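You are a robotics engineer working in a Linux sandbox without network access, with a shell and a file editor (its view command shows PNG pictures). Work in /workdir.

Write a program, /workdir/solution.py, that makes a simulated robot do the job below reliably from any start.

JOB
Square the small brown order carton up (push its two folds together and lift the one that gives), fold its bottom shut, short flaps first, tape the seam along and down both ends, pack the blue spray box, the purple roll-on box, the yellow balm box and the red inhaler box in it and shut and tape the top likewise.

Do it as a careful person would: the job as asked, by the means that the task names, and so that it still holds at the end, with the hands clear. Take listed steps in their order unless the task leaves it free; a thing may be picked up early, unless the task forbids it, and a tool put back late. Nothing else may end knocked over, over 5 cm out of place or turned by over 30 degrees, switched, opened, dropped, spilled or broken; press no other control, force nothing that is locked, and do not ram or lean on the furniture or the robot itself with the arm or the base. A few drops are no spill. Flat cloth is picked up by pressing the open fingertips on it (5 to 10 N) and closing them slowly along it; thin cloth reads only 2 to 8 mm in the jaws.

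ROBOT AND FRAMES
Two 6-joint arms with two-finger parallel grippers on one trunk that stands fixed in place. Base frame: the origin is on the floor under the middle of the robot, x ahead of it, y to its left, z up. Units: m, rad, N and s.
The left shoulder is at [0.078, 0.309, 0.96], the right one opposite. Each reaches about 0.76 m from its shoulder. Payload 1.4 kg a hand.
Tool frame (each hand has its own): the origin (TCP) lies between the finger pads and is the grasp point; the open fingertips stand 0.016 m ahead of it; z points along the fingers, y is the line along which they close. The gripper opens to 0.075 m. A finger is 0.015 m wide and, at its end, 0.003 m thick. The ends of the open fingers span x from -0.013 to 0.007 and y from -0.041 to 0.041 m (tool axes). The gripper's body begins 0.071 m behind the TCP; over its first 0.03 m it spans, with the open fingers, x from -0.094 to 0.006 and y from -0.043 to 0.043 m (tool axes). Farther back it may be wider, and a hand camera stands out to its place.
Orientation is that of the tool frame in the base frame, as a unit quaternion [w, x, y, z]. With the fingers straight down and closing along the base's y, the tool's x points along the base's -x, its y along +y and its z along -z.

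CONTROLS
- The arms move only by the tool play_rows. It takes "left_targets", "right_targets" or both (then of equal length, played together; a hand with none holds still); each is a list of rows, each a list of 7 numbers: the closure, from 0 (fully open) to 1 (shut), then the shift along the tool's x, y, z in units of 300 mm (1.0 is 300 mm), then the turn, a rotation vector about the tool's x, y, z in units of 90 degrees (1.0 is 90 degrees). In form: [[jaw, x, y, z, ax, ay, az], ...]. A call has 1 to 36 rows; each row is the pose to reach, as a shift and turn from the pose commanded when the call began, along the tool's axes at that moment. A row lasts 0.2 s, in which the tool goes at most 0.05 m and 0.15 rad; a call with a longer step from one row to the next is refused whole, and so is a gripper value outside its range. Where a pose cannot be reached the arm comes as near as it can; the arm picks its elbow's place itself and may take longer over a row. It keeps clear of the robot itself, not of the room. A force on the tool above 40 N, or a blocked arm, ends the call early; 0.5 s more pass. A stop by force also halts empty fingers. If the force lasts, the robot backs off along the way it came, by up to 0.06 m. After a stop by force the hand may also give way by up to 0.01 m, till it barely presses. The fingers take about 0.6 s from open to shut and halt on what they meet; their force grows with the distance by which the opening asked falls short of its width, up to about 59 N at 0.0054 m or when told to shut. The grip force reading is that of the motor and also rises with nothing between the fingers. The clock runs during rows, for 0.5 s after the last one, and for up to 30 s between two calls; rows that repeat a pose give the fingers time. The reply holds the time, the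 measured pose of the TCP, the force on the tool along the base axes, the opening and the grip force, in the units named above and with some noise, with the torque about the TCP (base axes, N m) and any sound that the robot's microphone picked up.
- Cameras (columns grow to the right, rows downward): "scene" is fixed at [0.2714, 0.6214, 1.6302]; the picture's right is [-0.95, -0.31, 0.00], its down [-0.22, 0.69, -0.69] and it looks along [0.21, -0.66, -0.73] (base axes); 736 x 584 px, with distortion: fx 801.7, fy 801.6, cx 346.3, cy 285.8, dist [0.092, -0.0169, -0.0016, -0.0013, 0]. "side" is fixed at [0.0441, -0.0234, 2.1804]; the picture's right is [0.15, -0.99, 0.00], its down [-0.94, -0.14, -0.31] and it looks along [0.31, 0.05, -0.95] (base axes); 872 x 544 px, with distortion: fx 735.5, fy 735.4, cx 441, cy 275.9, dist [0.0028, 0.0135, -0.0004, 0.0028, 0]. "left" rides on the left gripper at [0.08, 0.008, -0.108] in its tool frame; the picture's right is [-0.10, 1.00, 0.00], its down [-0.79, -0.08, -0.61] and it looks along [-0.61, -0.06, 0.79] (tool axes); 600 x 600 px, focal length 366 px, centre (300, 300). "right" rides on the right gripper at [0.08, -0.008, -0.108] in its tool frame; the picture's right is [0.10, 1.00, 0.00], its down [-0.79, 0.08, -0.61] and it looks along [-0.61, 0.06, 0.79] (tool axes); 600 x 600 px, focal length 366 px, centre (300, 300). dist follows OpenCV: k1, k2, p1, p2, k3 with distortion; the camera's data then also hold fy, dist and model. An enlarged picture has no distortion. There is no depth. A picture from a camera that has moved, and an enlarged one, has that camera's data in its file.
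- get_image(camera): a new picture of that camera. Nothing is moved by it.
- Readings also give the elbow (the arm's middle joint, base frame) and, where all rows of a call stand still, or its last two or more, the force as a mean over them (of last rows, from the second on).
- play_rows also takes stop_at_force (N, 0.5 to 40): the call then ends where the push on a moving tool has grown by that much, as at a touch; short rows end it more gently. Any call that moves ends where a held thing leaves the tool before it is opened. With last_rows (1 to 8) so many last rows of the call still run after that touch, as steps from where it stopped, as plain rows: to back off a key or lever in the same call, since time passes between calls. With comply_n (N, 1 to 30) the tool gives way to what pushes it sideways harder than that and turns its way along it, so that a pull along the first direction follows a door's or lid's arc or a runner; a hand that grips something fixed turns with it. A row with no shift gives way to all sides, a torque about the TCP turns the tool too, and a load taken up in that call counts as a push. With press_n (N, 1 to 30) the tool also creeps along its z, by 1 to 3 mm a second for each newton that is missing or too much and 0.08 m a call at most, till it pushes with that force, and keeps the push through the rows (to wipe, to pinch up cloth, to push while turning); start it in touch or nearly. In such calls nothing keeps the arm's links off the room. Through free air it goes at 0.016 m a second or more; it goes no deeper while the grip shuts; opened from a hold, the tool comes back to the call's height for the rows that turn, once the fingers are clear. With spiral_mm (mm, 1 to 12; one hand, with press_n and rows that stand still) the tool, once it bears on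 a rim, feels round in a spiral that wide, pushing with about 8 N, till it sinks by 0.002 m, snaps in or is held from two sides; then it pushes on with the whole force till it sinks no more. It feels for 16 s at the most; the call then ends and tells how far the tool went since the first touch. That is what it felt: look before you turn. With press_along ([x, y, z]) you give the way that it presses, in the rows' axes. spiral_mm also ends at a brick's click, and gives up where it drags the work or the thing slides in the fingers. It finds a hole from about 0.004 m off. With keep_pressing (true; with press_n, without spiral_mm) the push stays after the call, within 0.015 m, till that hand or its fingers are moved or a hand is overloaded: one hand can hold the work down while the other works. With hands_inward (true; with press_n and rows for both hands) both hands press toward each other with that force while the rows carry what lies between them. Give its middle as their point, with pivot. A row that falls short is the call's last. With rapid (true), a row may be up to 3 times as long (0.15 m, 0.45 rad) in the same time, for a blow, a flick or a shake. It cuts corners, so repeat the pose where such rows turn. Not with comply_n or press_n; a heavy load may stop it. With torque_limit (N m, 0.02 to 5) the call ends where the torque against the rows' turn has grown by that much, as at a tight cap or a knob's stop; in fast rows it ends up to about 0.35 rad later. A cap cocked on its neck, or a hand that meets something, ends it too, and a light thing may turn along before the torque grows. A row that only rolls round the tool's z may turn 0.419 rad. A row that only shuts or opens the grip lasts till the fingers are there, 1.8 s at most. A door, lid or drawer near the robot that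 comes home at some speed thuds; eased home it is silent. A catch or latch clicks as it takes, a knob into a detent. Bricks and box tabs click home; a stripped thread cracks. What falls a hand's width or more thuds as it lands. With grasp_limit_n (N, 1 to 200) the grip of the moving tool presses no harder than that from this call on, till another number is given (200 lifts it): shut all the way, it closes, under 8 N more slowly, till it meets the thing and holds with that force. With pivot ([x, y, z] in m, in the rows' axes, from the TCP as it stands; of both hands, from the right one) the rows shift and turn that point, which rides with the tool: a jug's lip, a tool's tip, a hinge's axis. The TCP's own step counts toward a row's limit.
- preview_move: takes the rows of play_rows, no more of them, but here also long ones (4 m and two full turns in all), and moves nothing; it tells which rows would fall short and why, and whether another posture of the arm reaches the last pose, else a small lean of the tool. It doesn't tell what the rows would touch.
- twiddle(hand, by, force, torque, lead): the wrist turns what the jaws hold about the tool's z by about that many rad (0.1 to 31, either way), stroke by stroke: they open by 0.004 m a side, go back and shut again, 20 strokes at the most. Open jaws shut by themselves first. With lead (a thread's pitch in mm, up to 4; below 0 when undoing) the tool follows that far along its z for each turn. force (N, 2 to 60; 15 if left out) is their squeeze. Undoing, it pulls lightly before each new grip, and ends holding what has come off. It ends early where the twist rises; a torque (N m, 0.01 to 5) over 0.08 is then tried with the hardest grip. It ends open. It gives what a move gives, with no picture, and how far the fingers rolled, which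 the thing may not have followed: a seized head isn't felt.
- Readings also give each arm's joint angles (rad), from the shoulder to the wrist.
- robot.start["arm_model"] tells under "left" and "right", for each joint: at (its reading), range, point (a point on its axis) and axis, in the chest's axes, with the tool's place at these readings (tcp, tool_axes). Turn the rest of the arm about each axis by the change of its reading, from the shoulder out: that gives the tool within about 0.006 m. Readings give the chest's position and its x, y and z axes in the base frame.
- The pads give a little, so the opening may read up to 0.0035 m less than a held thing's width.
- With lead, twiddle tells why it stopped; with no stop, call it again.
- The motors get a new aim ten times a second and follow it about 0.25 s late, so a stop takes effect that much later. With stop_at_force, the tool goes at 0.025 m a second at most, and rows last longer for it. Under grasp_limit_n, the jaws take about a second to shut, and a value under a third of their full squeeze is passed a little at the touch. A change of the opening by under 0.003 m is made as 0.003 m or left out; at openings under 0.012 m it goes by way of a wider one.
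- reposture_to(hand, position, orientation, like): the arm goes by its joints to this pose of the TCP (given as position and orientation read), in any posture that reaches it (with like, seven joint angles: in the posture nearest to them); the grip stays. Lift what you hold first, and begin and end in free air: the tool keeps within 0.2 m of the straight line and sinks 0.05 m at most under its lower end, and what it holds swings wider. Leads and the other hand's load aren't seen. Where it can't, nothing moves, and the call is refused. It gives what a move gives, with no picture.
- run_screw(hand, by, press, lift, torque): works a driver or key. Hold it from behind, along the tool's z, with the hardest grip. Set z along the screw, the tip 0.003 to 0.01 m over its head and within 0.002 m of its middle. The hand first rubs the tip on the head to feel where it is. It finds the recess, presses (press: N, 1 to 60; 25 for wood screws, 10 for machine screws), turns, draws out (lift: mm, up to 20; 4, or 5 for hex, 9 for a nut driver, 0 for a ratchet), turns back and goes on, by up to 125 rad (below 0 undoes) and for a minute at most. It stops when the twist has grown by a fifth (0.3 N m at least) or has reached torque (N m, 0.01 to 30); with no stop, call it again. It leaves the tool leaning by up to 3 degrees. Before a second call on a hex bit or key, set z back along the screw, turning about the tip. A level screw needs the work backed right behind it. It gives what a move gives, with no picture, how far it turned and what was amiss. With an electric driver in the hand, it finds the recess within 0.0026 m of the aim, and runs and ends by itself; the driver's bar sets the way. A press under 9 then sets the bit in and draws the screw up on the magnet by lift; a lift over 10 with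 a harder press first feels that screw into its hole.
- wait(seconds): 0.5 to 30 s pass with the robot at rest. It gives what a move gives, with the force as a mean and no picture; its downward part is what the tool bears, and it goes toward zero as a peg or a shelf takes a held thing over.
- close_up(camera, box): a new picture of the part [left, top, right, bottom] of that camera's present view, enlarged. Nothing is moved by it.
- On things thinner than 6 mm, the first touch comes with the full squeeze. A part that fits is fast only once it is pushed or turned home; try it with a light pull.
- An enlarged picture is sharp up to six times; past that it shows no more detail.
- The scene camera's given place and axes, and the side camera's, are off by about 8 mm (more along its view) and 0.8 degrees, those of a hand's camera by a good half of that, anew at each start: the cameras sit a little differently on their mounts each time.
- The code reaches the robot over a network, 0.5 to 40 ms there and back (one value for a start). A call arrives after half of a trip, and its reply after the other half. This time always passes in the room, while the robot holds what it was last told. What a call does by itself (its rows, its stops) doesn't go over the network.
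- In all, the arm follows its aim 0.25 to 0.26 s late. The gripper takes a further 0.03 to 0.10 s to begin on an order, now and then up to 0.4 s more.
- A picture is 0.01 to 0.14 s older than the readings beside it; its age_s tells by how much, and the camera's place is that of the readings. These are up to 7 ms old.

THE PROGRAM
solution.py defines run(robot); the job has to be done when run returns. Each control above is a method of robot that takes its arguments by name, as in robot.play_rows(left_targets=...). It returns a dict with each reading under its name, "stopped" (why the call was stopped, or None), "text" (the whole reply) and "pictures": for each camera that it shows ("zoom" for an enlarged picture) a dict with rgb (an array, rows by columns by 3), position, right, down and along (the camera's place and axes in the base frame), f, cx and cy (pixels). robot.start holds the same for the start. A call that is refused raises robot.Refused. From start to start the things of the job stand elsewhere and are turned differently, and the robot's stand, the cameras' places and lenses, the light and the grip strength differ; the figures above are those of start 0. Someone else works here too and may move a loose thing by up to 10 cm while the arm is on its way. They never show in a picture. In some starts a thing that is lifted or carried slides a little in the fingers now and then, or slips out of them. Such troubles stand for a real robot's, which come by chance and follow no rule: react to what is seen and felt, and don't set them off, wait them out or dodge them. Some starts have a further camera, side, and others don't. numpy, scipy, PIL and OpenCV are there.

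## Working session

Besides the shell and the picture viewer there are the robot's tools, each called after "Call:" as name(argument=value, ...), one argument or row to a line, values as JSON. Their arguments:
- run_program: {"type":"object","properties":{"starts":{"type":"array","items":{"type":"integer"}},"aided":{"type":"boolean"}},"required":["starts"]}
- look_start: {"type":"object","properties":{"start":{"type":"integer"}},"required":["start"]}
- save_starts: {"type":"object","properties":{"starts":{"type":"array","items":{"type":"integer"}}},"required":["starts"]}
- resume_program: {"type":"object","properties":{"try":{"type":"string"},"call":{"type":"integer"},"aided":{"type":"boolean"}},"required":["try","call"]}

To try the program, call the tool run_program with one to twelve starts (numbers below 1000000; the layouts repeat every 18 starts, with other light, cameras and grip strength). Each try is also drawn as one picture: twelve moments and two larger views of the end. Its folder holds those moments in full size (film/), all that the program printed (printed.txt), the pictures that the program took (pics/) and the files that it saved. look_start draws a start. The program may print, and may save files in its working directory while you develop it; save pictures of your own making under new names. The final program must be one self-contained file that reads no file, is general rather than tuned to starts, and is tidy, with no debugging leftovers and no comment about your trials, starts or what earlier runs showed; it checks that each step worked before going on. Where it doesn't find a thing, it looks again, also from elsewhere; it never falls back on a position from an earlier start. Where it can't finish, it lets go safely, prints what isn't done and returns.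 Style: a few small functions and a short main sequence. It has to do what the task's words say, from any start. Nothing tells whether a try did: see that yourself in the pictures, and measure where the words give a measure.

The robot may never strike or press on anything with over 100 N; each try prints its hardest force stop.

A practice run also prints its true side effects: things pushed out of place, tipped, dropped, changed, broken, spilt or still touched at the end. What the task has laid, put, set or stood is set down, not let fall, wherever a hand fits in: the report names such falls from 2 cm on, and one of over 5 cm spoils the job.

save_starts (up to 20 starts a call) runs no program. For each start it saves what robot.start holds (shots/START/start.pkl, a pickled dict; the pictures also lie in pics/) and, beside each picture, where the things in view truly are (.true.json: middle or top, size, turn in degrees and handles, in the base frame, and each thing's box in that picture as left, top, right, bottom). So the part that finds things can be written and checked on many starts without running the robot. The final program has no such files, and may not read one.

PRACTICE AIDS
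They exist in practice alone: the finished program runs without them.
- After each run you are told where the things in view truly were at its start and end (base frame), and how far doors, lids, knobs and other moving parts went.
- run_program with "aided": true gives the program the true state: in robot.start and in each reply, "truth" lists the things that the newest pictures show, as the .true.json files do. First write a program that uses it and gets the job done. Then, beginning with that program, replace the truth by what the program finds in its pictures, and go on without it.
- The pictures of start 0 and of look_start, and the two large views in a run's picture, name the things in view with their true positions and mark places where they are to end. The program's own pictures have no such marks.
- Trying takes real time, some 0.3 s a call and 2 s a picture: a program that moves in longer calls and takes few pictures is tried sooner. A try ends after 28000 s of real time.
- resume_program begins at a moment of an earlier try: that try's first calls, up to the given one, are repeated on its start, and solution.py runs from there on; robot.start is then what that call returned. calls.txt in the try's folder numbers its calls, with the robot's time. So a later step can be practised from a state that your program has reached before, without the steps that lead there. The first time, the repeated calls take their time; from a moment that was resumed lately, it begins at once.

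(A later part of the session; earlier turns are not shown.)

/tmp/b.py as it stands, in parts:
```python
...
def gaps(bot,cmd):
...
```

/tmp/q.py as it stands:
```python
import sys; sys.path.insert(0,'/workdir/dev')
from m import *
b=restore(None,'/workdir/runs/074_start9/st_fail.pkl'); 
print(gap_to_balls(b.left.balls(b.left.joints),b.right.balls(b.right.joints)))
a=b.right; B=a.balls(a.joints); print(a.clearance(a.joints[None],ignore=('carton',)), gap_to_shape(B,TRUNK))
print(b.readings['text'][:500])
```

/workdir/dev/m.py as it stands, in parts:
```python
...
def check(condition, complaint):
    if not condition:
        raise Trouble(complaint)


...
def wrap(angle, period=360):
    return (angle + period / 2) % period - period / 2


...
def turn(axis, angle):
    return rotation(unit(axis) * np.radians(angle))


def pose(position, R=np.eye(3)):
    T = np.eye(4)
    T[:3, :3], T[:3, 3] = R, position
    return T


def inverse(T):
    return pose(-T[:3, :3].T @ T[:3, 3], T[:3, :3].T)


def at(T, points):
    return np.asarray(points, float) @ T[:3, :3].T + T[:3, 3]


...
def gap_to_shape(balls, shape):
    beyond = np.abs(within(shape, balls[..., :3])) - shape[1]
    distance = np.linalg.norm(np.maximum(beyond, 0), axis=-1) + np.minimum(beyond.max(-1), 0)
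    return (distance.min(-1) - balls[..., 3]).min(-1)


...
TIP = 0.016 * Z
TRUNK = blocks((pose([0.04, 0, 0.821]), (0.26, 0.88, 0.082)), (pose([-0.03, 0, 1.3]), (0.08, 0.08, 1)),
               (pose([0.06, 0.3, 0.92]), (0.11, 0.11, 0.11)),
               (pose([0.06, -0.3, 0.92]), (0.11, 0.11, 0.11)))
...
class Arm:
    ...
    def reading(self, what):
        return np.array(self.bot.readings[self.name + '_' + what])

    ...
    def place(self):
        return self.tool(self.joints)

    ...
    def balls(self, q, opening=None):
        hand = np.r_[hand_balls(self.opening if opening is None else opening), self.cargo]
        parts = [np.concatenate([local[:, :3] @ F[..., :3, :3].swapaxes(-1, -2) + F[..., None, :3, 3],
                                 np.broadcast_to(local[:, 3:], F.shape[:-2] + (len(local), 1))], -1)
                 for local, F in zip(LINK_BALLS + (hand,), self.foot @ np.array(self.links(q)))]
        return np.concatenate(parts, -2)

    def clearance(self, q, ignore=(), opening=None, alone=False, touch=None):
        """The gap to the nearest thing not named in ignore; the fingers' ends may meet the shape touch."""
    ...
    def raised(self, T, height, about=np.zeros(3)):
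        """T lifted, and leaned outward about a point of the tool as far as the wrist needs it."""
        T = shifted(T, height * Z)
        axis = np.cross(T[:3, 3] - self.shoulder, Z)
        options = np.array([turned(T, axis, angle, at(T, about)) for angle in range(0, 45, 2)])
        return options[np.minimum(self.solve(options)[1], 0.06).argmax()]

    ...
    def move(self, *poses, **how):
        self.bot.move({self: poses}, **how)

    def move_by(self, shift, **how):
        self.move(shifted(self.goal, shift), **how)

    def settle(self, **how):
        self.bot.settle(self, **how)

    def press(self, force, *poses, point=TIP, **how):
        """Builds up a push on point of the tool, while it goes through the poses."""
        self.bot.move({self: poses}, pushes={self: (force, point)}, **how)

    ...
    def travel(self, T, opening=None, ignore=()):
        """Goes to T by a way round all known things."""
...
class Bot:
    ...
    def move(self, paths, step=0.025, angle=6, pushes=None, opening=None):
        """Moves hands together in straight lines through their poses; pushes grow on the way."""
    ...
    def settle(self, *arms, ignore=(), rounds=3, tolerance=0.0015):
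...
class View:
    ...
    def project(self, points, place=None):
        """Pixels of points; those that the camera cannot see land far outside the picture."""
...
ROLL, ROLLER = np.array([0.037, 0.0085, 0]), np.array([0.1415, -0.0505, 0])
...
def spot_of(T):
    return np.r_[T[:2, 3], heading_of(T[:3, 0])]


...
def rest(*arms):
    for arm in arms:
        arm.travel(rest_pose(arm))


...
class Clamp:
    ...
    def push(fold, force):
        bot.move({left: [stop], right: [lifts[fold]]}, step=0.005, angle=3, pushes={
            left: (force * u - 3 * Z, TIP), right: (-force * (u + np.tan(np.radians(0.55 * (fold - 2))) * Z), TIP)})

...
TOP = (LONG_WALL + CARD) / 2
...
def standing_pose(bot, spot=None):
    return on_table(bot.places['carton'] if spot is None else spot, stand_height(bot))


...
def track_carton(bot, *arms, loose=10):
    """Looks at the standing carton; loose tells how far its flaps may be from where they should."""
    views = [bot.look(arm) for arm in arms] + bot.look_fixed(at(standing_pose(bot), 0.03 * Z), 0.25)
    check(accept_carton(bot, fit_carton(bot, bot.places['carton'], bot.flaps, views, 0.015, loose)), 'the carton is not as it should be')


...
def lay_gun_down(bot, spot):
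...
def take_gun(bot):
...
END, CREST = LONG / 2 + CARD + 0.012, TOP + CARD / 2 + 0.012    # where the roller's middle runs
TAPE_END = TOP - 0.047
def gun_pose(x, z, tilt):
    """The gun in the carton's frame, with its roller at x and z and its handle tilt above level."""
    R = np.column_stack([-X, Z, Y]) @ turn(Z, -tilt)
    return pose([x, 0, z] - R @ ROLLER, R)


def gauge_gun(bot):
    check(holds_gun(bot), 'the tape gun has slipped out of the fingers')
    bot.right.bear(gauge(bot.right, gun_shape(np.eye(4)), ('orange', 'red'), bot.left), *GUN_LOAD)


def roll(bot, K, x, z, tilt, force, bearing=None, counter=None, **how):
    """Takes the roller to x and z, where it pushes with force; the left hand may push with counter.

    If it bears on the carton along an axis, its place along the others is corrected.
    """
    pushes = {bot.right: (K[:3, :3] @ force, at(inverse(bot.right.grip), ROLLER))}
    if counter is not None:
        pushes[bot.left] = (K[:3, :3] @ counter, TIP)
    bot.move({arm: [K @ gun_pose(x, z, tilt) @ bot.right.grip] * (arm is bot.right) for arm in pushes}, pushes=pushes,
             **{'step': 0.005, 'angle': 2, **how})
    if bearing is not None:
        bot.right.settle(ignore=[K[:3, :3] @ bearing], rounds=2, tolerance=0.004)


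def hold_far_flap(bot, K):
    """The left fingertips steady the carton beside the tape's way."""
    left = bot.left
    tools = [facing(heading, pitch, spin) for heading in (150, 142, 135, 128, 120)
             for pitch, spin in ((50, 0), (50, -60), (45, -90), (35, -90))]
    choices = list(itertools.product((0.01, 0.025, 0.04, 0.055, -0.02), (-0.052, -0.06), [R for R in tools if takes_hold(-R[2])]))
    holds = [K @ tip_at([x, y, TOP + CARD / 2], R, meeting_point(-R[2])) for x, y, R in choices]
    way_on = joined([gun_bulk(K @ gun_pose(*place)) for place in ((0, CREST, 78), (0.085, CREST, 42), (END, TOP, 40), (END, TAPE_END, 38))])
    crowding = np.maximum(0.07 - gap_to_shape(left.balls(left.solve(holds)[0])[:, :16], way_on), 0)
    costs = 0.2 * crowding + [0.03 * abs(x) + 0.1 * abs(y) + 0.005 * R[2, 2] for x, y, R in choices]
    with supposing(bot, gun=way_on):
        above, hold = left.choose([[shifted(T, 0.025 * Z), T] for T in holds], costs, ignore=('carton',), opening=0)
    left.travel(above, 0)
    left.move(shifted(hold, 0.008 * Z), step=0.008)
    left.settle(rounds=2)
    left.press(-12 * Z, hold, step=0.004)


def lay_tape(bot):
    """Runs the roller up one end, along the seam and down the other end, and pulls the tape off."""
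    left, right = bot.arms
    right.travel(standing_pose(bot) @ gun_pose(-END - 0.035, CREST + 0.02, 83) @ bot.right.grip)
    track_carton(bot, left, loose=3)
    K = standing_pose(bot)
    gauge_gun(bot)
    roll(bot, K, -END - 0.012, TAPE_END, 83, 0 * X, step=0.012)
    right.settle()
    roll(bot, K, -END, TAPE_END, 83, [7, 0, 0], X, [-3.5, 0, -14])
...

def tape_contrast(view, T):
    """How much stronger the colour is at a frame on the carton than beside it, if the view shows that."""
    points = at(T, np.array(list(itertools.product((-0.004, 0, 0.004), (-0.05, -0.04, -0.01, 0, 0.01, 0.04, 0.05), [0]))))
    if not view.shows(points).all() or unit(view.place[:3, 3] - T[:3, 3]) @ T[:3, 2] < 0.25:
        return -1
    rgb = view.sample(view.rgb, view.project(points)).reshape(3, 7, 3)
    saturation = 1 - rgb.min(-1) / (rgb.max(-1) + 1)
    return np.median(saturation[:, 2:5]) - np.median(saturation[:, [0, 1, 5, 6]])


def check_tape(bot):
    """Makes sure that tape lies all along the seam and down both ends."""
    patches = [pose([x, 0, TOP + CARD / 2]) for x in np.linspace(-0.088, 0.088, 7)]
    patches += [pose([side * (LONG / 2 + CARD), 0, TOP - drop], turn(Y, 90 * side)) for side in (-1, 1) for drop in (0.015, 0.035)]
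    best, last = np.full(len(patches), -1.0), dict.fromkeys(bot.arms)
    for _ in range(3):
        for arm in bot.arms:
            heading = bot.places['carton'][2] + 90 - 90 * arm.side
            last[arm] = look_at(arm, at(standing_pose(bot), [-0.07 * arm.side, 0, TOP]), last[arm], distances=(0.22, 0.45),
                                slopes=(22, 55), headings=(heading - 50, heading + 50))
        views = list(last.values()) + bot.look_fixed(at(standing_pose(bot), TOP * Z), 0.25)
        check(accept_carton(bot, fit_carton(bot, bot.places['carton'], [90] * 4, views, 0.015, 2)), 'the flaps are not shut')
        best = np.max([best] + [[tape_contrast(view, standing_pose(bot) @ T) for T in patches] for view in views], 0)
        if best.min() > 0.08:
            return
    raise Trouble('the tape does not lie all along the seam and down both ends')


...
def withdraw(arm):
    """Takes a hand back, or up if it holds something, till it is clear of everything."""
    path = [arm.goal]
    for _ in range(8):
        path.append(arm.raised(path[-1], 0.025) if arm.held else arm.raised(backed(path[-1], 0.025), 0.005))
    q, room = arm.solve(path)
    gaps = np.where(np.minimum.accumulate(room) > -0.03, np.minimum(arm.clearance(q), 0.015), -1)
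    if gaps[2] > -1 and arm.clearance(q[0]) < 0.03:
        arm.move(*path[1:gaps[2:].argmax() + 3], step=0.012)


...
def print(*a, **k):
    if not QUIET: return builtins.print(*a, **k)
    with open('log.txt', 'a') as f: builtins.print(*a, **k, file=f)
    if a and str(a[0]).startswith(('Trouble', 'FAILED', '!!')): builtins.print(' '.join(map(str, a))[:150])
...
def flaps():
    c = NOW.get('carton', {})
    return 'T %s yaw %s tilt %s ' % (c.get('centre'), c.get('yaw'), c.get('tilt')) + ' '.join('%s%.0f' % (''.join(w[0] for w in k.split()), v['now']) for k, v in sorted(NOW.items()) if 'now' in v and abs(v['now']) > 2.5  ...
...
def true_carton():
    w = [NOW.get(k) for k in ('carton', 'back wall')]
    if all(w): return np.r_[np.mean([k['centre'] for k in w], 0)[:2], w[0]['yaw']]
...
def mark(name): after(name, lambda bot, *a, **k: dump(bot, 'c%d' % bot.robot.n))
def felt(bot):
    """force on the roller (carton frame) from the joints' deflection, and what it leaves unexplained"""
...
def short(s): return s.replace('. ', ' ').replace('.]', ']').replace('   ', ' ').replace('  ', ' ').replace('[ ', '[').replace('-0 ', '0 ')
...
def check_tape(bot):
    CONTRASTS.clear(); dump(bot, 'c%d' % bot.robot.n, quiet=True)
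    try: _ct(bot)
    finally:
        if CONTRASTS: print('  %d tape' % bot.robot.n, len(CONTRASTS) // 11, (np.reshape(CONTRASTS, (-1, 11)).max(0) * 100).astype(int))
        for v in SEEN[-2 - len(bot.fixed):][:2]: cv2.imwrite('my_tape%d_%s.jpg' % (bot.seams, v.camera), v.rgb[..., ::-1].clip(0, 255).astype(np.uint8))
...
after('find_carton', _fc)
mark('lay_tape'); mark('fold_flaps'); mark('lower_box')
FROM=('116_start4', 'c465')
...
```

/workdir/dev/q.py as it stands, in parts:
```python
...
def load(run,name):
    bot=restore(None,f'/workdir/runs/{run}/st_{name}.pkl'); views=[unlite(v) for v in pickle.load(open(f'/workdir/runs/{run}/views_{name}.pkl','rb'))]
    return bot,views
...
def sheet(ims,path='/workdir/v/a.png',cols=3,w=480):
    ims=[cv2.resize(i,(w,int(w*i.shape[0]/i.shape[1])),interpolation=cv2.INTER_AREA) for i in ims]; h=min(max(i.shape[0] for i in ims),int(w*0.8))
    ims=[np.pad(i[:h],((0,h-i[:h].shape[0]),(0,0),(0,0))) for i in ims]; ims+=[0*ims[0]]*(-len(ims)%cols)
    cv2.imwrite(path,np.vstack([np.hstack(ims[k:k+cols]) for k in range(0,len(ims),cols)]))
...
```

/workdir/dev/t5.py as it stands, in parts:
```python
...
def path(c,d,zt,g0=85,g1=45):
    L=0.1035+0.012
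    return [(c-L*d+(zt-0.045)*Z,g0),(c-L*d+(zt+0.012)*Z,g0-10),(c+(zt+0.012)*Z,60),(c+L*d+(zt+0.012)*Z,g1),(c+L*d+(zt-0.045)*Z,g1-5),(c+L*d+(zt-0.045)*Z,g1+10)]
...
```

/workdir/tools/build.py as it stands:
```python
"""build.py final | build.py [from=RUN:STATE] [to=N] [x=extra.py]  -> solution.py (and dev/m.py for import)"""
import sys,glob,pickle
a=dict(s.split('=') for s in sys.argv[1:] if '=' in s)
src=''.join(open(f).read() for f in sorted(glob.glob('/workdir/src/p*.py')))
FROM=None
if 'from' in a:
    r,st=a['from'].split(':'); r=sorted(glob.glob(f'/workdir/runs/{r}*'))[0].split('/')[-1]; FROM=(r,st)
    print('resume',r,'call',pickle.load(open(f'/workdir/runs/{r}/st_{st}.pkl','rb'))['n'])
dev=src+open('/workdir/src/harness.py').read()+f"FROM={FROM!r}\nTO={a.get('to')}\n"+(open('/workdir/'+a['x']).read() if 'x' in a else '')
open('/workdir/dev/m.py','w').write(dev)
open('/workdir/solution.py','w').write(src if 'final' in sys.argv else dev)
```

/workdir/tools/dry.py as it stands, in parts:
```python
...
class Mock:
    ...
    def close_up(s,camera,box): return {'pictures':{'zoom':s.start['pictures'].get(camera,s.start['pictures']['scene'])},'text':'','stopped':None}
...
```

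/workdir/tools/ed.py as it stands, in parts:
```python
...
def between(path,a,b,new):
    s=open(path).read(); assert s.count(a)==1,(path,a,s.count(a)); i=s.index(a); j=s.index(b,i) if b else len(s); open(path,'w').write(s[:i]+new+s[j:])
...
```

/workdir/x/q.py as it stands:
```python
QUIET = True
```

```bash
cd /workdir; cat > /tmp/e.py <<'E'
import sys; sys.path.insert(0,'tools'); from ed import *
between(p8, 'def roll(bot, K', 'def hold_far_flap', '''def roll(bot, K, x, z, tilt, force, bearing=None, counter=None, **how):
    """Takes the roller to x and z, where it pushes with force, and tells by how much it misses that place.

    Its place is corrected except along bearing, if that is given. The left hand may push with counter.
    """
    pushes = {bot.right: (K[:3, :3] @ force, at(inverse(bot.right.grip), ROLLER))}
    if counter is not None:
        pushes[bot.left] = (K[:3, :3] @ counter, TIP)
    bot.move({arm: [K @ gun_pose(x, z, tilt) @ bot.right.grip] * (arm is bot.right) for arm in pushes}, pushes=pushes,
             **{'step': 0.005, 'angle': 2, **how})
    if bearing is not None:
        bot.right.settle(ignore=[K[:3, :3] @ bearing], rounds=3, tolerance=0.004)
    return at(inverse(K) @ bot.right.place, bot.right.push[1]) - [x, 0, z]


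def roll_on_seam(bot, K, *stops):
    for x, tilt in stops:
        check(roll(bot, K, x, CREST, tilt, [1.5, 0, -10], Z)[2] > -0.016, 'the roller is not on the seam')


''')
between(p8, 'def lay_tape(bot)', 'def tape_contrast', '''def tape_near_half(bot):
    """Runs the roller up the right end and to the middle of the seam, while the left hand holds the flaps."""
    bot.right.travel(standing_pose(bot) @ gun_pose(-END - 0.035, CREST + 0.02, 83) @ bot.right.grip)
    track_carton(bot, bot.left, loose=3)
    K = standing_pose(bot)
    gauge_gun(bot)
    roll(bot, K, -END - 0.012, TAPE_END, 83, 0 * X, 0 * X, step=0.012)
    roll(bot, K, -END, TAPE_END, 83, [7, 0, 0], X, [-3.5, 0, -14])
    roll(bot, K, -END, TOP - 0.01, 83, [7, 0, 1.5], X)
    K = K @ pose(roll(bot, K, -END, TOP - 0.004, 83, [2, 0, 1.5], None, [-1, 0, -12]).clip(0, 0.012) * X)
    roll(bot, K, -END + 0.002, CREST + 0.003, 83, [1, 0, 1.5], X)
    roll(bot, K, -0.088, CREST + 0.002, 82, [1.5, 0, 0], 0 * X)
    roll_on_seam(bot, K, (-0.086, 82), (-0.05, 82), (-0.018, 82))
    return K


def tape_far_half(bot, K):
    """Runs the roller on along the seam and down the left end, and pulls the tape off."""
    bot.left.press(0 * Z)
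    bot.left.move_by(K[:3, :3] @ [0.03, 0, 0.03], step=0.01)
    hold_far_flap(bot, K)
    roll_on_seam(bot, K, (0.025, 65), (0.06, 51), (0.086, 40))
    with contextlib.suppress(Trouble):
        track_carton(bot, *bot.arms, loose=3)
        K = standing_pose(bot)
    roll(bot, K, 0.094, CREST, 38, [1.5, 0, -3], Z)
    roll(bot, K, END + 0.005, CREST - 0.002, 37, [1.5, 0, 0], Z)
    roll(bot, K, END + 0.004, TOP - 0.01, 37, [0, 0, -1.5], 0 * X)
    roll(bot, K, END, TOP - 0.012, 37, [-6, 0, -1.5], X, [3.5, 0, -14])
    roll(bot, K, END, TAPE_END, 36, [-6, 0, -1.5], X)
    roll(bot, K, END, TAPE_END, 36, 0 * X, None, [0, 0, -12])
    roll(bot, K, END + 0.04, TAPE_END, 42, 0 * X)
    bot.left.press(0 * Z)
    bot.move({arm: [arm.raised(arm.goal, 0.06)] for arm in bot.arms}, step=0.012)
    rest(bot.left)


''')
sub(p8, '    lay_tape(bot)\n', '    tape_far_half(bot, tape_near_half(bot))\n')
sub(p8, 'best.min() > 0.08', 'best.min() > 0.06')
sub(H, "mark('lay_tape')", "mark('tape_far_half')")
E
python3 /tmp/e.py
cat > x/t.py <<'E'
def look_now(bot, tag):
    whole = bot.fixed['scene']; c = whole.project(np.r_[bot.places['carton'][:2], 0.88]); h = np.array([190, 150]); c = np.clip(c, h, np.array(whole.rgb.shape[1::-1]) - h)
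    p = bot.robot.close_up(camera='scene', box=np.r_[c - h, c + h].astype(int).tolist())['pictures']['zoom']; cv2.imwrite(f'my_{bot.robot.n:04d}_{tag}.jpg', p['rgb'][..., ::-1])
_roll = roll
def roll(bot, K, x, z, *a, **k):
    n = bot.robot.n; m = _roll(bot, K, x, z, *a, **k); n = bot.robot.n - n; look_now(bot, 'roll')
    t = true_carton(); s = spot_of(K); e = '' if t is None else (np.r_[((t - s) * [1, 1, 0] @ turn(Z, s[2]))[:2] * 1000, wrap(t[2] - s[2], 180)].round(0))
    print(short('%d(%d) x%.0f z%.0f miss%s c%s %s' % (bot.robot.n, n, x * 1000, (z - CREST) * 1000, (m * 1000).round(0), e, felt(bot).split('res')[0]))); return m
def extra(bot):
    take_gun(bot)
    tape_far_half(bot, tape_near_half(bot))
    lay_gun_down(bot, bot.places['gun'])
    check_tape(bot)
E
python3 tools/build.py from=116_start4:c465 x=x/t.py; grep -n "lay_tape" -r src tools/*.py x/q.py
```

```text
resume 116_start4 call 465
tools/dry.py:60:            if v<0.004 and not (key=='links-30' and any(f.name=='lay_tape' for f in traceback.extract_stack())):
```

Call:
resume_program(
  try="116_start4",
  call=465,
  aided=true,
)

```text
start 4: the program ran to its end; ended at 853 s after 134 calls; force stops 0; side effects: none; picture: runs/118_start4/film.png
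truly, at the start (base frame, m): small brown order carton middle [0.51, -0.115, 0.742], turned -90.0 degrees; blue spray box middle [0.475, 0.265, 0.781], turned 0.0 degrees; small brown order carton inside top [0.463, -0.115, 0.818], turned -90.0 degrees; purple roll-on box middle [0.479, 0.197, 0.781], turned 0.0 degrees; yellow balm box middle [0.541, 0.129, 0.757], turned 0.0 degrees; red inhaler box middle [0.479, 0.061, 0.781], turned 0.0 degrees; small brown order carton left bottom flap middle [0.423, -0.09, 0.748], turned to 0.0 degrees (shut 90.0, open 0.0); small brown order carton front bottom flap middle [0.419, -0.115, 0.742], turned to 0.0 degrees (shut 90.0, open 0.0); small brown order carton back bottom flap middle [0.419, -0.265, 0.751], turned to 0.0 degrees (shut 90.0, open 0.0); small brown order carton left wall middle [0.51, -0.09, 0.748], turned to 2.0 degrees (shut 90.0, open 0.0); small brown order carton back wall middle [0.51, -0.265, 0.751], turned to 178.0 degrees (shut 90.0, open 0.0); small brown order carton left top flap middle [0.597, -0.09, 0.748], turned to 0.0 degrees (shut 90.0, open 0.0); small brown order carton front top flap middle [0.601, -0.115, 0.742], turned to 0.0 degrees (shut 90.0, open 0.0)
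truly, at the end (base frame, m): small brown order carton middle [0.364, -0.218, 0.869], turned -49.0 degrees; blue spray box middle [0.668, -0.185, 0.781], turned -1.0 degrees; small brown order carton inside top [0.422, -0.167, 0.916], turned -49.0 degrees; purple roll-on box middle [0.667, -0.256, 0.781], turned 0.0 degrees; yellow balm box middle [0.669, -0.396, 0.781], turned 1.0 degrees; red inhaler box middle [0.667, -0.327, 0.781], turned 0.0 degrees; small brown order carton right bottom flap middle [0.467, -0.216, 0.918], turned to 89.9 degrees (shut 90.0, open 0.0); small brown order carton right wall middle [0.491, -0.246, 0.869], turned to 87.7 degrees (shut 90.0, open 0.0); small brown order carton front bottom flap middle [0.393, -0.193, 0.922], turned to 90.2 degrees (shut 90.0, open 0.0); small brown order carton back bottom flap middle [0.455, -0.146, 0.922], turned to 90.2 degrees (shut 90.0, open 0.0); small brown order carton right top flap middle [0.491, -0.246, 0.782], turned to 0.0 degrees (shut 90.0, open 0.0); small brown order carton left bottom flap middle [0.381, -0.123, 0.918], turned to 89.9 degrees (shut 90.0, open 0.0); small brown order carton back wall middle [0.483, -0.121, 0.869], turned to 92.3 degrees (shut 90.0, open 0.0); red tape gun middle [0.434, -0.543, 0.769], turned 31.0 degrees; small brown order carton front top flap middle [0.365, -0.217, 0.778], turned to 1.7 degrees (shut 90.0, open 0.0); small brown order carton left wall middle [0.357, -0.093, 0.869], turned to 87.7 degrees (shut 90.0, open 0.0)
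truly, parts that move: small brown order carton left bottom flap turns from 90 (shut) to 0 (open) degrees: 0 at the start, 0 to 90 on the way, 89.9 at the end; small brown order carton front bottom flap turns from 90 (shut) to 0 (open) degrees: 0 at the start, 0 to 90.3 on the way, 90.2 at the end; small brown order carton back bottom flap turns from 90 (shut) to 0 (open) degrees: 0 at the start, 0 to 90.3 on the way, 90.2 at the end; small brown order carton left wall turns from 90 (shut) to 0 (open) degrees: 2 at the start, 2 to 87.7 on the way, 87.7 at the end; small brown order carton back wall turns from 90 (shut) to 0 (open) degrees: 178 at the start, 92.3 to 178 on the way, 92.3 at the end; small brown order carton left top flap turns from 90 (shut) to 0 (open) degrees: 0 at the start, 0 to 0 on the way, 0 at the end; small brown order carton front top flap turns from 90 (shut) to 0 (open) degrees: 0 at the start, -1.6 to 1.7 on the way, 1.7 at the end; small brown order carton right bottom flap turns from 90 (shut) to 0 (open) degrees: 90 at the start, 89.9 to 90 on the way, 89.9 at the end
  469 gun at [ 0.553 -0.519 10.626] err [4. 2. 1.]
  488 gun at [ 0.436 -0.542 32.438] err [4. 1. 1.]
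  492 gun at [ 0.436 -0.542 31.739] err [4. 1. 1.]
  506 carton [  0.429  -0.164 131.475] fold 88 [88. 89. 90. 86.] err [3. 2. 0.]  90 bbf90 fbf90 lbf90 lw88 rbf90 rw88 q 0.85 [92, 77, 144]
  510 gauge [ 3. -0. -3.] [ 0.6 -2.  -1. ]  roller true[-145.    2.   22.] own[-152.   -2.   21.] g85
513(2) x-128 z-61 miss[-2 0 1] c[1 3 -0] F[0 -1.3 -0.2] 
515(1) x-116 z-61 miss[6 -1 -0] c[4 4 -0] F[6.4 -1.1 -0.6] 
517(1) x-116 z-24 miss[8 -1 -1] c[6 4 -0] F[6.3 -0.5 1.3] 
519(1) x-116 z-18 miss[5 -3 1] c[6 4 -0] F[1.5 0 1.1] 
524(4) x-114 z3 miss[5 -1 3] c[0 4 -0] F[0 -0.3 -0.9] 
529(4) x-88 z2 miss[6 2 -2] c[-5 3 -0] F[-0.3 -0.9 -1.7] 
533(3) x-86 z0 miss[3 0 -5] c[-6 3 -0] F[-0.9 -1 -13.1] 
537(3) x-50 z0 miss[0 -1 -4] c[-6 3 -0] F[1.1 -1 -11.4] 
539(1) x-18 z0 miss[4 1 -4] c[-6 3 -0] F[1 -0.6 -10.8] 
551(4) x25 z0 miss[2 -3 -3] c[-5 6 -0] F[-0.8 -2 -12.3] 
554(2) x60 z0 miss[-3 2 -2] c[-5 6 -0] F[0.8 -0.5 -10 ] 
557(2) x86 z0 miss[-2 3 -4] c[-6 6 -0] F[1 -0.5 -9.7] 
  561 carton [  0.427  -0.168 131.449] fold 88 [90. 89. 89. 86.] err [3. 1. 0.]  90 bbf90 fbf90 lbf90 lw88 rbf90 rw88 q 0.61 [31, 0, 38, 138]
563(1) x94 z0 miss[3 -1 -3] c[1 3 -0] F[0.6 -0.3 -2.4] 
566(2) x121 z-2 miss[2 -2 -5] c[0 3 -0] F[0.3 0.2 0.5] 
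571(4) x120 z-24 miss[-1 3 -4] c[0 3 -0] F[-0.2 -0.2 0.3] 
574(2) x116 z-26 miss[-7 1 3] c[0 3 -0] F[-7 -2.1 -1.9] 
576(1) x116 z-61 miss[-6 0 -2] c[1 4 -0] F[-4.9 0.4 1.1] 
578(1) x116 z-61 miss[-2 -4 2] c[1 4 -0] F[-1.1 -1.3 -0.1] 
580(1) x156 z-61 miss[-4 -6 7] c[1 4 -0] F[0.1 0.3 0 ] 
== state c583 call 583 t=829
   NOTE 584 ['heard: snap']
  593 gun at [ 0.437 -0.541 32.305] err [3. 2. 1.]
  599 tape 4 [32 31 31 31 31 32 33 25 24 28 25]
```

```bash
cd /workdir; cat > /tmp/e.py <<'E'
import sys; sys.path.insert(0,'tools'); from ed import *
sub(p8, "    K = K @ pose(roll(bot, K, -END, TOP - 0.004, 83, [2, 0, 1.5], None, [-1, 0, -12]).clip(0, 0.012) * X)\n", "    roll(bot, K, -END, TOP - 0.004, 83, [2, 0, 1.5], None, [-1, 0, -12])\n")
sub(p8, "    roll(bot, K, -END + 0.002, CREST + 0.003, 83, [1, 0, 1.5], X)\n", "    roll(bot, K, -END + 0.004, CREST + 0.002, 83, [1, 0, 1.5], X)\n")
sub(p8, "    roll_on_seam(bot, K, (-0.086, 82), (-0.05, 82), (-0.018, 82))\n    return K\n", "    roll_on_seam(bot, K, (-0.086, 82), (-0.05, 82), (-0.018, 82))\n")
sub(p8, "def tape_far_half(bot, K):", "def tape_far_half(bot):")
sub(p8, '''pulls the tape off."""
    bot.left.press(0 * Z)''', '''pulls the tape off."""
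    K = standing_pose(bot)
    bot.left.press(0 * Z)''')
sub(p8, "    tape_far_half(bot, tape_near_half(bot))\n", "    tape_near_half(bot)\n    tape_far_half(bot)\n")
sub(p9, "np.minimum(arm.clearance(q), 0.015), -1)\n", "np.minimum(arm.clearance(q), 0.015), -1)\n    gaps[:7] -= 0.001 * np.arange(6, -1, -1) * (arm.held == 'gun')    # far enough for the tape to tear off\n")
sub(p9, "if gaps[2] > -1 and", "if gaps[2] > -0.9 and")
E
python3 /tmp/e.py; sed -i "s/f.name=='lay_tape'/f.name.startswith('tape_')/" tools/dry.py
sed -n 50,66p runs/116_start13/log.txt | cut -c1-200; sed -n 893,906p runs/116_start13/calls.txt; cat src/p8b_pack.py
```

```text
  714 lying: fold 91.5 (true 2.0) err [ -8. 178.  -8.] at [   0.431   -0.142 -100.671]
  729 carton [  0.438  -0.171 131.671] fold 92 [-1. -0.  0.  0.] err [  4. 226.  45.]  0  q 0.92 [88, 141, 133]
== 8 turn it over: call 729 t=1094 real 60 cpu 9
  752 carry_box right red [ 0.54  -0.332 20.904]  19s
  769 carton [  0.439  -0.171 131.379] fold 92 [-1.  0. -0.  1.] err [  4. 226.  44.]  0  q 0.77 [103, 110, 147]
== state c784 call 784 t=1170
  809 carry_box right blue [ 0.537 -0.332 20.765]  19s
  826 carton [  0.437  -0.171 130.683] fold 92 [-1. -1. -1.  1.] err [  3. 226.  44.]  0  q 0.86 [144, 132, 133]
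== state c841 call 841 t=1237
  866 carry_box right yellow [ 0.538 -0.329 20.382]  22s
  881 carton [  0.437  -0.171 130.597] fold 92 [-1. -1. -0. -1.] err [  3. 226.  44.]  0  q 0.84 [137, 124, 164]
== state c895 call 895 t=1303
   NOTE 901 ['stopped in row 5 (right hand): the force on the tool passed its limit at 40 N (the readings are from after the stop); the commanded pose is now the me']
!! call 903 pack_boxes:2509 bring_box_near:2456 carry_box:1560 pick_box:1513 travel:423 send:490 take:500
Trouble: a move ended early: stopped in row 5 (right hand): the force on the tool passed its limit at 40 N (the readings are from after the stop); the commanded pose is now the measured one
  922 found carton [  0.436  -0.17  130.065]  fold 93 [-0. -1.  1. -1.] T [0.488, -0.119, 0.795] yaw -50.0 tilt 90 bbf90 fbf90 rbf90 rw87
  924 gun at [ 0.437 -0.506 52.996] err [ 2. -0.  1.]
893 1298.6 s play_rows
894 1300.9 s play_rows
895 1303.2 s play_rows
896 1306.1 s play_rows
897 1309.9 s play_rows
898 1309.9 s get_image
899 1309.9 s close_up
900 1310.0 s close_up
901 1311.6 s play_rows
902 1312.3 s reposture_to
903 1313.1 s reposture_to
904 1314.2 s play_rows
905 1315.0 s play_rows
906 1315.9 s play_rows


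# ---------------------------------------------------------------------------- turning over and packing

def laying_over(bot, goal):
    """The clamp that lays the taped carton down at goal; it holds beside the middle, so the weight helps."""
    contact, rolls = np.array([LONG / 2 + CARD, 0.056, -0.011]), (0, 20, 45, 75, 90, 90, 90)
    bulk = blocks((pose((TOP - LEGS) / 2 * Z), (LONG + 2 * CARD, WIDE + 2 * CARD, TOP + LEGS)))
    heading, axis = bot.places['carton'][2], contact * [0, 1, 1]
    first, last = at(standing_pose(bot), axis), at(lying_pose(goal + [0, 0, 180], 90), axis)
    frames = [tip_at(first + share * (last - first) + lift * Z,
                     turn(Z, heading + share * wrap(goal[2] - heading, 180)) @ turn(X, roll), axis)
              for roll, share, lift in zip(rolls, (0, 0.1, 0.3, 0.65, 1, 1, 1), (0, 0.04, 0.065, 0.06, 0.04, 0.012, 0))]
    return Clamp(bot, 'carton', bulk, contact, frames, rolls, 0.025, OPEN), goal


def lay_over(bot):
    """Both hands take the carton by its ends and lay it down with its open end toward the robot."""
    goals = [free_spot_near(bot, ideal, 0.1, 0.025, (LONG + 0.01, LONG_WALL + FLAP))
             for ideal in ((0.4, -0.19, -100), (0.4, -0.15, -100), (0.4, -0.17, -88))]
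    for _ in range(2):
        track_carton(bot, *bot.arms, loose=3)
        clamp, goal = max((laying_over(bot, goal) for goal in goals), key=lambda found: found[0].score)
        check(clamp.score > 0, 'the carton cannot be laid down where it is')
        clamp.hover()
    clamp.play(4.5, 0.9)
    put_lying_carton(bot, goal, 90)
    track_lying_carton(bot, *bot.arms)


def turn_over(bot):
    if not bot.upright:
        lay_over(bot)
    stand_up(bot)


PACK_GRIPS, PACK_JAWS = box_grips([(flip, -0.035, 0) for flip in (0, 180)], 0.016), 0.043
FLOOR, RIM = 2 * CARD - TOP, LEGS + TOP - 2 * CARD
# way in, place and lean; the boxes stand on the short flaps, since they would tip into the gap between those
SLOTS = ((0.05, 0.077, 10), (-0.05, -0.077, -10), (0.01, 0.039, 0), (-0.019, -0.038, 0))


def across(x, y, height, lean=0):
    """A box across the carton, in its frame, that high above its floor."""
    return pose([x, y, FLOOR + height + abs(way(lean)[1]) * BOX[1] / 2], turn(Y, -lean) @ turn(Z, -90))


def pack_scores(bot, colour, spots):
    """For a box at each spot, how well either of the grips that fit into the carton can be had."""
    boxes = np.array([[on_table(spot, lift) for lift in (0, 0.05)] for spot in spots])
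    options = boxes[:, None] @ PACK_GRIPS[:, None]
    return bot.right.rate(options.reshape(-1, 2, 4, 4), ignore=(colour,), opening=0.06).reshape(-1, 2)


def handy_spots(bot, colour):
    """Free spots near the right shoulder from which a box can be packed; the best come first."""
    shoulder = bot.right.shoulder * [1, 1, 0]
    spots = np.array([np.r_[(shoulder + r * way(azimuth))[:2], azimuth + swing]
                      for r in np.arange(0.26, 0.52, 0.02) for azimuth in range(-60, 20, 4) for swing in (0, 25, -25)])
    gap, inside = footing(bot, spots, BOX, (colour,))
    merit = np.minimum(gap, 0.05) + np.minimum(inside, 0.07)
    free = np.flatnonzero((gap > 0.018) & (inside > 0.05))
    scores = pack_scores(bot, colour, spots[free]).max(1) if len(free) else np.zeros(0)
    return spots[[free[k] for k in np.argsort(-merit[free] - 3 * scores) if scores[k] > 0.008]]


def nearest_unpacked(bot):
    return min(unpacked(bot), key=lambda colour: np.linalg.norm(bot.places[colour][:2] - bot.right.shoulder[:2]))


def pack_spot(bot):
    """Where the carton is to stand so as to leave the right hand room for the boxes; it stays if it may."""
    spots = [work_spot(bot, aside) for aside in (0, 0.04, 0.07, 0.1)]
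    for spot in sorted(spots, key=lambda spot: not near_spot(spot, bot.places['carton'], 0.012, 3.5)):
        with supposing(bot, carton=standing_carton(bot, np.r_[spot, 90, 0, 0, 0, 0])):
            if (all(carry_grip(bot.right, colour, bot.places[colour])[0] > 0.005 for colour in unpacked(bot))
                    and len(handy_spots(bot, nearest_unpacked(bot))) > 2):
                return spot
    return spots[2]


def bring_box_near(bot, colour):
    spots = handy_spots(bot, colour)
    move = len(spots) and carry_to_any(bot, bot.right, colour, spots, margin=0.015)
    check(move, 'there is no way to bring the %s box near' % colour)
    carry_box(bot, *move)


def lower_box(bot, colour, entry, place, lean):
    """Puts the box that the right hand holds into the carton."""
    right, start = bot.right, bot.places['carton']

    def tool(x, y, height, lean=0):
        B = standing_pose(bot) @ across(x, y, height, lean) @ pose(0, turn(Z, 180 * (right.grip[0, 0] > 0)))
        return right.raised(B @ right.grip, 0, inverse(right.grip)[:3, 3])

    right.travel(tool(entry, 0, RIM + 0.04))
    track_carton(bot, right, loose=4)
    check(near_spot(bot.places['carton'], start, 0.02, 8), 'the carton has moved')
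    right.bear(gauge(right, blocks((pose(BOX[2] / 2 * Z), BOX)), (colour, 'white')), *BOX_LOAD)
    between = FLAP / 2 * (way(bot.flaps[FAR]) - way(bot.flaps[NEAR]))[1]
    right.move(tool(entry, between, RIM + 0.02), step=0.012)
    right.settle()
    right.move(tool(entry, between, RIM - 0.02), tool(entry, 0, 0.09, lean / 2), tool(entry, 0, 0.015, lean), step=0.008)
    right.settle(rounds=1)
    right.move(tool(place, 0, 0.012, lean), step=0.005)
    right.move(tool(place, 0, 0, lean), step=0.003)
    check((right.place - right.goal)[2, 3] < 0.012, 'the %s box does not go down into the carton' % colour)
    let_go(right, PACK_JAWS)
    bot.packed.append(colour)
    right.move(backed(right.goal, 0.04), step=0.005)
    right.move(tool(entry, 0, 0.08), tool(entry, 0, 0.15), step=0.015)


def seen_inside(bot, colours):
    """Those of the boxes that show in the carton from above."""
    K, found, view = standing_pose(bot), set(), None
    tops = at(K, np.array(list(itertools.product(np.arange(-0.09, 0.091, 0.004), np.arange(-0.05, 0.051, 0.01), [FLOOR + BOX[2]]))))
    for _ in range(3):
        if len(found) < len(colours):
            view = look_at(bot.right, at(K, TOP * Z), view, distances=(0.2, 0.4), slopes=(65, 89), margin=0.025)
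            found |= {colour for colour in colours if view.share(tops, colour)[0] > 0.06}
    return [colour for colour in colours if colour in found]


def pack_boxes(bot):
    """Stands the boxes across the carton, those at its ends first."""
    for _ in range(16):
        colours = unpacked(bot)
        if not colours:
            bot.packed = seen_inside(bot, bot.packed)
            return check(not unpacked(bot), 'not all boxes are in the carton')
        if any(bot.flat[colour] for colour in colours):
            store_boxes(bot)
        drag_carton(bot, pack_spot(bot))
        colour = nearest_unpacked(bot)
        scores = pack_scores(bot, colour, [bot.places[colour]])[0]
        if scores.max() < 0.006:
            bring_box_near(bot, colour)
        elif pick_box(bot, bot.right, colour, PACK_GRIPS[scores.argmax()], 0.06, 0.1):
            lower_box(bot, colour, *SLOTS[len(bot.packed)])
    raise Trouble('the boxes could not be packed')
```

```bash
cd /workdir; sed -n 262,419p src/p5_boxes.py; cat dev/q.py
```

```text
    start, size = bot.places[colour], box_size(True)
    goals = np.array([start + length * way(heading) for length in (0.03, 0.06, 0.1) for heading in range(0, 360, 20)])
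    gap, _ = footing(bot, np.r_[goals, [start]], size, (colour,))
    for k in np.argsort(-gap):
        spots = stroke(start, goals[k % len(goals)])[0]
        for arm in bot.arms if gap[k] > gap[-1] + 0.012 and can_slide(bot, colour, size, spots) else ():
            grip = slide_grip(arm, colour, size, spots)
            if grip is not None:
                return arm, colour, spots, grip


BOX_LOAD = np.array(list(itertools.product((-0.05, -0.017, 0.017, 0.05), [0], (0.018, 0.041, 0.064), [0.02]))), BOX[2] / 2 * Z, 1.2


def box_grips(choices, depth):
    return np.array([tip_at([offset * np.cos(np.radians(flip)), 0, BOX[2] - depth], facing(flip, 90 - lean))
                     for flip, offset, lean in choices])


def carry_grip(arm, colour, *spots):
    """The best grip on a standing box that serves at all spots: its score, pose and opening."""
    choices = list(itertools.product((0, 180), (0, -0.02, 0.02), (0, 10, -10, 20, 30, 40, 48)))
    grips, found = box_grips(choices, 0.03), []
    options = np.array([on_table(spot, lift) for spot in spots for lift in (0, 0.04)]) @ grips[:, None]
    costs = np.array([0.05 * abs(offset) + 4e-5 * abs(lean) for _, offset, lean in choices])
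    for opening in (0.06, 0.048):
        scores = np.minimum(arm.rate(options, ignore=(colour,), opening=opening), 0.008)
        best = (scores - costs - (scores < 0.001)).argmax()
        found.append((scores[best], grips[best], opening))
    return max(found, key=lambda grip: grip[0] + grip[2] / 4)


def pick_box(bot, arm, colour, grip, opening, lift):
    """Grips and lifts a standing box; false if it is not where it was."""
    start = bot.places[colour]
    hover(arm, on_table(start) @ grip, opening)
    track_box(bot, colour, arm)
    if bot.flat[colour] or not near_spot(bot.places[colour], start, 0.01, 6):
        return False
    bot.places[colour][2] = start[2] + wrap(bot.places[colour][2] - start[2], 180)
    T = on_table(bot.places[colour]) @ grip
    arm.travel(arm.raised(T, 0.045), ignore=(colour,))
    arm.settle()
    arm.move(T, step=0.008)
    arm.settle(rounds=1)
    arm.set_jaws(0, grasp_limit_n=30)
    arm.opening = 0
    check(abs(arm.reading('opening') - 0.034) < 0.005, 'the %s box was not gripped' % colour)
    del bot.obstacles[colour]
    arm.held = colour
    arm.bear(grip, *BOX_LOAD)
    arm.move(arm.raised(T, 0.03), arm.raised(T, lift), step=0.015)
    return True


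def gauge(arm, shape, colours, *arms):
    """Looks how a thing, whose shape is given in its own frame, sits in the fingers; gives the true grip."""
    bot, T = arm.bot, arm.place

    def placed(x):
        return T @ nudged(np.eye(4), x) @ inverse(arm.grip)

    views = [bot.look(other) for other in (arm, *arms)] + bot.look_fixed(at(T, arm.weight[1]), 0.22)
    fit = Fit(bot, lambda x: moved(shape, placed(x)), np.zeros(6), [0.008, 0.002, 0.005, 0.02, 0.1, 0.02], views, colours, 0.015,
              others_than(bot))
    check(fit.support > 40, 'what the %s hand holds is not clearly seen' % arm.name)
    return inverse(placed(fit.x)) @ T


def let_go(arm, opening):
    arm.weight, arm.cargo, arm.held = (0 * Z, TIP), arm.cargo[:0], None
    arm.move()
    arm.set_jaws(opening)


def set_box_down(bot, arm, goal, opening):
    colour, T = arm.held, on_table(goal) @ arm.grip
    arm.travel(arm.raised(T, 0.1))
    arm.move(arm.raised(T, 0.03), shifted(T, 0.01 * Z), step=0.015)
    arm.settle()
    arm.move(shifted(T, -0.002 * Z), step=0.003)
    let_go(arm, opening)
    put_box(bot, colour, goal, False)
    arm.move(arm.raised(T, 0.04), arm.raised(T, 0.09), step=0.015)
    track_box(bot, colour, arm)


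def carry_box(bot, arm, colour, goal, grip, opening):
    if pick_box(bot, arm, colour, grip, opening, 0.1):
        set_box_down(bot, arm, goal, opening)


def carry_to_any(bot, arm, colour, goals, then=None, margin=0.025):
    """The first goal to which the arm can carry a box, and from which then could take it."""
    start = bot.places[colour]
    if carry_grip(arm, colour, start)[0] < 0.001:
        return None
    gap, inside = footing(bot, goals, BOX, (colour,))
    elsewhere = [not near_spot(spot, start, 0.025, 15) for spot in goals]
    for spot in np.array(goals)[(gap > margin) & (inside > 0.05) & elsewhere][:40]:
        if then is None or carry_grip(then, colour, spot)[0] > 0.007:
            for goal in (spot, spot + [0, 0, 180]):
                score, grip, opening = carry_grip(arm, colour, start, goal)
                if score > 0.001:
                    return arm, colour, goal, grip, opening


def store_depth(bot):
    """How far in on the table the boxes wait to be packed."""
    return np.clip(at(inverse(bot.table), bot.right.shoulder)[0] + 0.58, 0.345, 0.415)


def stored(bot, colour):
    x, y, heading = in_table(bot, bot.places[colour])
    return not bot.flat[colour] and x > store_depth(bot) - 0.03 and y < 0.03 and abs(wrap(heading, 180)) < 20


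def next_box_move(bot, colours):
    """What to do next to get one of these boxes standing at the back of the table."""
    slots, anywhere = ([table_spot(bot, store_depth(bot) + x, y, 0) for x in (0, 0.025) for y in np.arange(-0.24, 0.01, pitch)]
                       for pitch in (0.071, 0.01))
    middle = [table_spot(bot, x, y, heading) for x in np.arange(0.08, 0.26, 0.03)
              for y in np.arange(-0.1, 0.4, 0.03) for heading in (0, 30, -30)]
    middle.sort(key=lambda spot: np.linalg.norm(spot[:2] - [0.37, -0.02]))
    colours = sorted(colours, key=lambda colour: bot.places[colour][1])
    standing, flat = [c for c in colours if not bot.flat[c]], [c for c in colours if bot.flat[c]]
    for colour in standing:
        yield carry_box, carry_to_any(bot, bot.right, colour, slots, margin=0.028)
    for colour in standing:
        for arm in () if near_spot(bot.places[colour], middle[0], 0.04, 40) else bot.arms:
            yield carry_box, carry_to_any(bot, arm, colour, middle, bot.right)
    for colour in standing:
        yield carry_box, carry_to_any(bot, bot.right, colour, anywhere, margin=0.022)
    for colour in flat:
        clamp, _ = tumbling(bot, colour, bot.places[colour])
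        yield tumble, clamp and clamp.score > 0.005 and (colour,)
    for colour in flat:
        yield slide_box, slide_to_tumble(bot, colour)
    for colour in flat[::-1]:
        yield slide_box, slide_apart(bot, colour)


def unpacked(bot):
    return [colour for colour in BOXES if colour not in bot.packed]


def store_boxes(bot):
    """Stands all boxes up at the back of the table, out of the carton's way."""
    for _ in range(30):
        colours = [colour for colour in unpacked(bot) if not stored(bot, colour)]
        if not colours:
            return
        action, details = next((move for move in next_box_move(bot, colours) if move[1]), (None, None))
        check(action, 'there is no way to move the boxes')
        action(bot, *details)
    raise Trouble('the boxes could not be stood aside')


import sys,pickle; sys.path.insert(0,'/workdir/dev')
from m import *
import m
def load(run,name):
    bot=restore(None,f'/workdir/runs/{run}/st_{name}.pkl'); views=[unlite(v) for v in pickle.load(open(f'/workdir/runs/{run}/views_{name}.pkl','rb'))]
    return bot,views
def draw(fit,others=None):
    ims=[]
    shape=fit.model(fit.x)
    for k,(v,place) in enumerate(zip(fit.views,fit.places)):
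        im=v.rgb[...,::-1].clip(0,255).astype(np.uint8).copy()
        for p in outline(shape,v,place,others)[2]: cv2.circle(im,(int(round(p[0])),int(round(p[1]))),2,(0,0,255),-1)
        b,l,px,o=fit.edges[k]; ok=np.abs(fit.misses(k,shape,place))<1
        for p in v.project(on_blocks(shape,b,l),place)[ok]: cv2.circle(im,(int(round(p[0])),int(round(p[1]))),2,(0,255,0),-1)
        ims.append(im)
    return ims
def sheet(ims,path='/workdir/v/a.png',cols=3,w=480):
    ims=[cv2.resize(i,(w,int(w*i.shape[0]/i.shape[1])),interpolation=cv2.INTER_AREA) for i in ims]; h=min(max(i.shape[0] for i in ims),int(w*0.8))
    ims=[np.pad(i[:h],((0,h-i[:h].shape[0]),(0,0),(0,0))) for i in ims]; ims+=[0*ims[0]]*(-len(ims)%cols)
    cv2.imwrite(path,np.vstack([np.hstack(ims[k:k+cols]) for k in range(0,len(ims),cols)]))
m.QUIET=False; import builtins; print=builtins.print
```

```bash
cd /workdir; python3 tools/build.py >/dev/null; grep -n "def hover" -A14 src/p5_boxes.py; sed -n 62,72p runs/116_start13/log.txt | cut -c1-200; cat > /tmp/a.py <<'E'
import sys; sys.path.insert(0,'/workdir/dev')
from q import *
bot,views=load('116_start13','c903')
print([(v.camera,v.n) for v in views]); a=bot.right
print({k:v for k,v in bot.places.items()}); print(a.place, a.joints, a.reading('contact_force'), a.opening)
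for name,s in bot.obstacles.items(): print(name, gap_to_shape(a.balls(a.joints),s).round(3))
print(gap_to_shape(a.balls(a.joints),TRUNK), a.clearance(a.joints))
sheet([v.rgb[...,::-1].clip(0,255).astype(np.uint8) for v in views[-3:]])
E
python3 /tmp/a.py
```

```text
82:def hover(arm, T, opening, height=0.09):
83-    """Brings a hand above T, and the other one out of its way."""
84-    if not arm.other.busy:
85-        rest(arm.other)
86-    arm.travel(arm.raised(T, height), opening)
87-
88-
89-def track_flat_carton(bot, *arms):
90-    spot = bot.places['carton']
91-    middle = np.r_[spot[:2], TABLE]
92-    views = [bot.look(arm) for arm in arms] + bot.look_fixed(middle, 0.3)
93-    fit = Fit(bot, lying_carton, spot, [0.02, 0.02, 8], views, ('brown',), 0.03, others_than(bot, 'carton'))
94-    if fit.quality < 0.55 or fit.support < 80 or (fit.doubt > [0.002, 0.002, 1]).any():
95-        views.append(look_at(bot.right, middle, distances=(0.3, 0.45), slopes=(50, 85)))
96-        fit.x = find_flat_carton(bot, views)
--
155:    def hover(self):
156-        for arm, path in self.paths.items():
157-            arm.travel(path[0], self.opening)
158-
159-    def squeeze(self, index, force, lift=0, **how):
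160-        """Pushes toward the other hand's pad, since the soft arms would else slip past each other."""
161-        left, right = (at(arm.place, pad) for arm, pad in self.pads.items())
162-        axis = self.frames[index][:3, :3] @ self.frames[index - 1][:3, :3].T @ unit(right - left)
163-        self.bot.move({arm: [path[index]] for arm, path in self.paths.items()}, **how,
164-                      pushes={arm: (lift / 2 * Z - force * arm.side * axis, pad) for arm, pad in self.pads.items()})
165-
166-    def play(self, force, weight):
167-        last = len(self.frames) - 3
168-        self.bot.move({arm: path[:2] for arm, path in self.paths.items()}, step=0.015)
169-        self.bot.settle(*self.paths)
   NOTE 901 ['stopped in row 5 (right hand): the force on the tool passed its limit at 40 N (the readings are from after the stop); the commanded pose is now the me']
!! call 903 pack_boxes:2509 bring_box_near:2456 carry_box:1560 pick_box:1513 travel:423 send:490 take:500
Trouble: a move ended early: stopped in row 5 (right hand): the force on the tool passed its limit at 40 N (the readings are from after the stop); the commanded pose is now the measured one
  922 found carton [  0.436  -0.17  130.065]  fold 93 [-0. -1.  1. -1.] T [0.488, -0.119, 0.795] yaw -50.0 tilt 90 bbf90 fbf90 rbf90 rw87
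  924 gun at [ 0.437 -0.506 52.996] err [ 2. -0.  1.]
  950 carry_box right purple [ 0.541 -0.334 19.935]  15s
  966 carton [  0.436  -0.17  129.965] fold 92 [-0. -1. -0. -1.] err [ 5.  1. -0.]  90 bbf90 lbf90 lw87 rbf90 rw87 q 0.86 [153, 111, 165]
== state c981 call 981 t=1415
== 9 pack the boxes: call 983 t=1416 real 249 cpu 42
  989 carton [  0.436  -0.171 130.073] fold 92 [-1. -1. -0. -2.] err [4. 1. 0.]  90 bbf90 lbf90 lw87 rbf90 rw87 q 0.77 [41, 60, 118, 137]
  1010 carton [  0.436  -0.171 130.01 ] fold 92 [-1. 95. -0. 95.] err [4. 1. 0.]  90 bbf90 lbf90 ltf96 lw87 rbf90 rtf95 rw87 q 0.93 [100, 108, 129]
[('right', 882), ('scene', 883), ('side', 884), ('right', 898), ('scene', 899), ('side', 900)]
{'carton': array([  0.437,  -0.171, 130.597]), 'leaflet': array([ 0.746, -0.036, -1.559]), 'gun': array([ 0.437, -0.506, 52.673]), 'blue': array([ 0.537, -0.333, 20.809]), 'purple': array([ 0.679, -0.551, -0.148]), 'yellow': array([ 0.537, -0.329, 20.399]), 'red': array([ 0.54 , -0.332, 20.8  ]), 'home': array([ 0.552, -0.672, 10.864])}
[[-0.72  -0.131  0.681  0.64 ]
 [-0.088  0.991  0.098 -0.521]
 [-0.688  0.01  -0.726  0.839]
 [ 0.     0.     0.     1.   ]] [-0.431  1.121  0.806  0.545  1.191 -0.425] [-1.2  0.6  0.6] 0.06
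table 0.085
leaflet 0.237
wall 0.181
purple 0.003
carton 0.198
gun 0.051
0.025679543564553216 0.0027507509304400104
```

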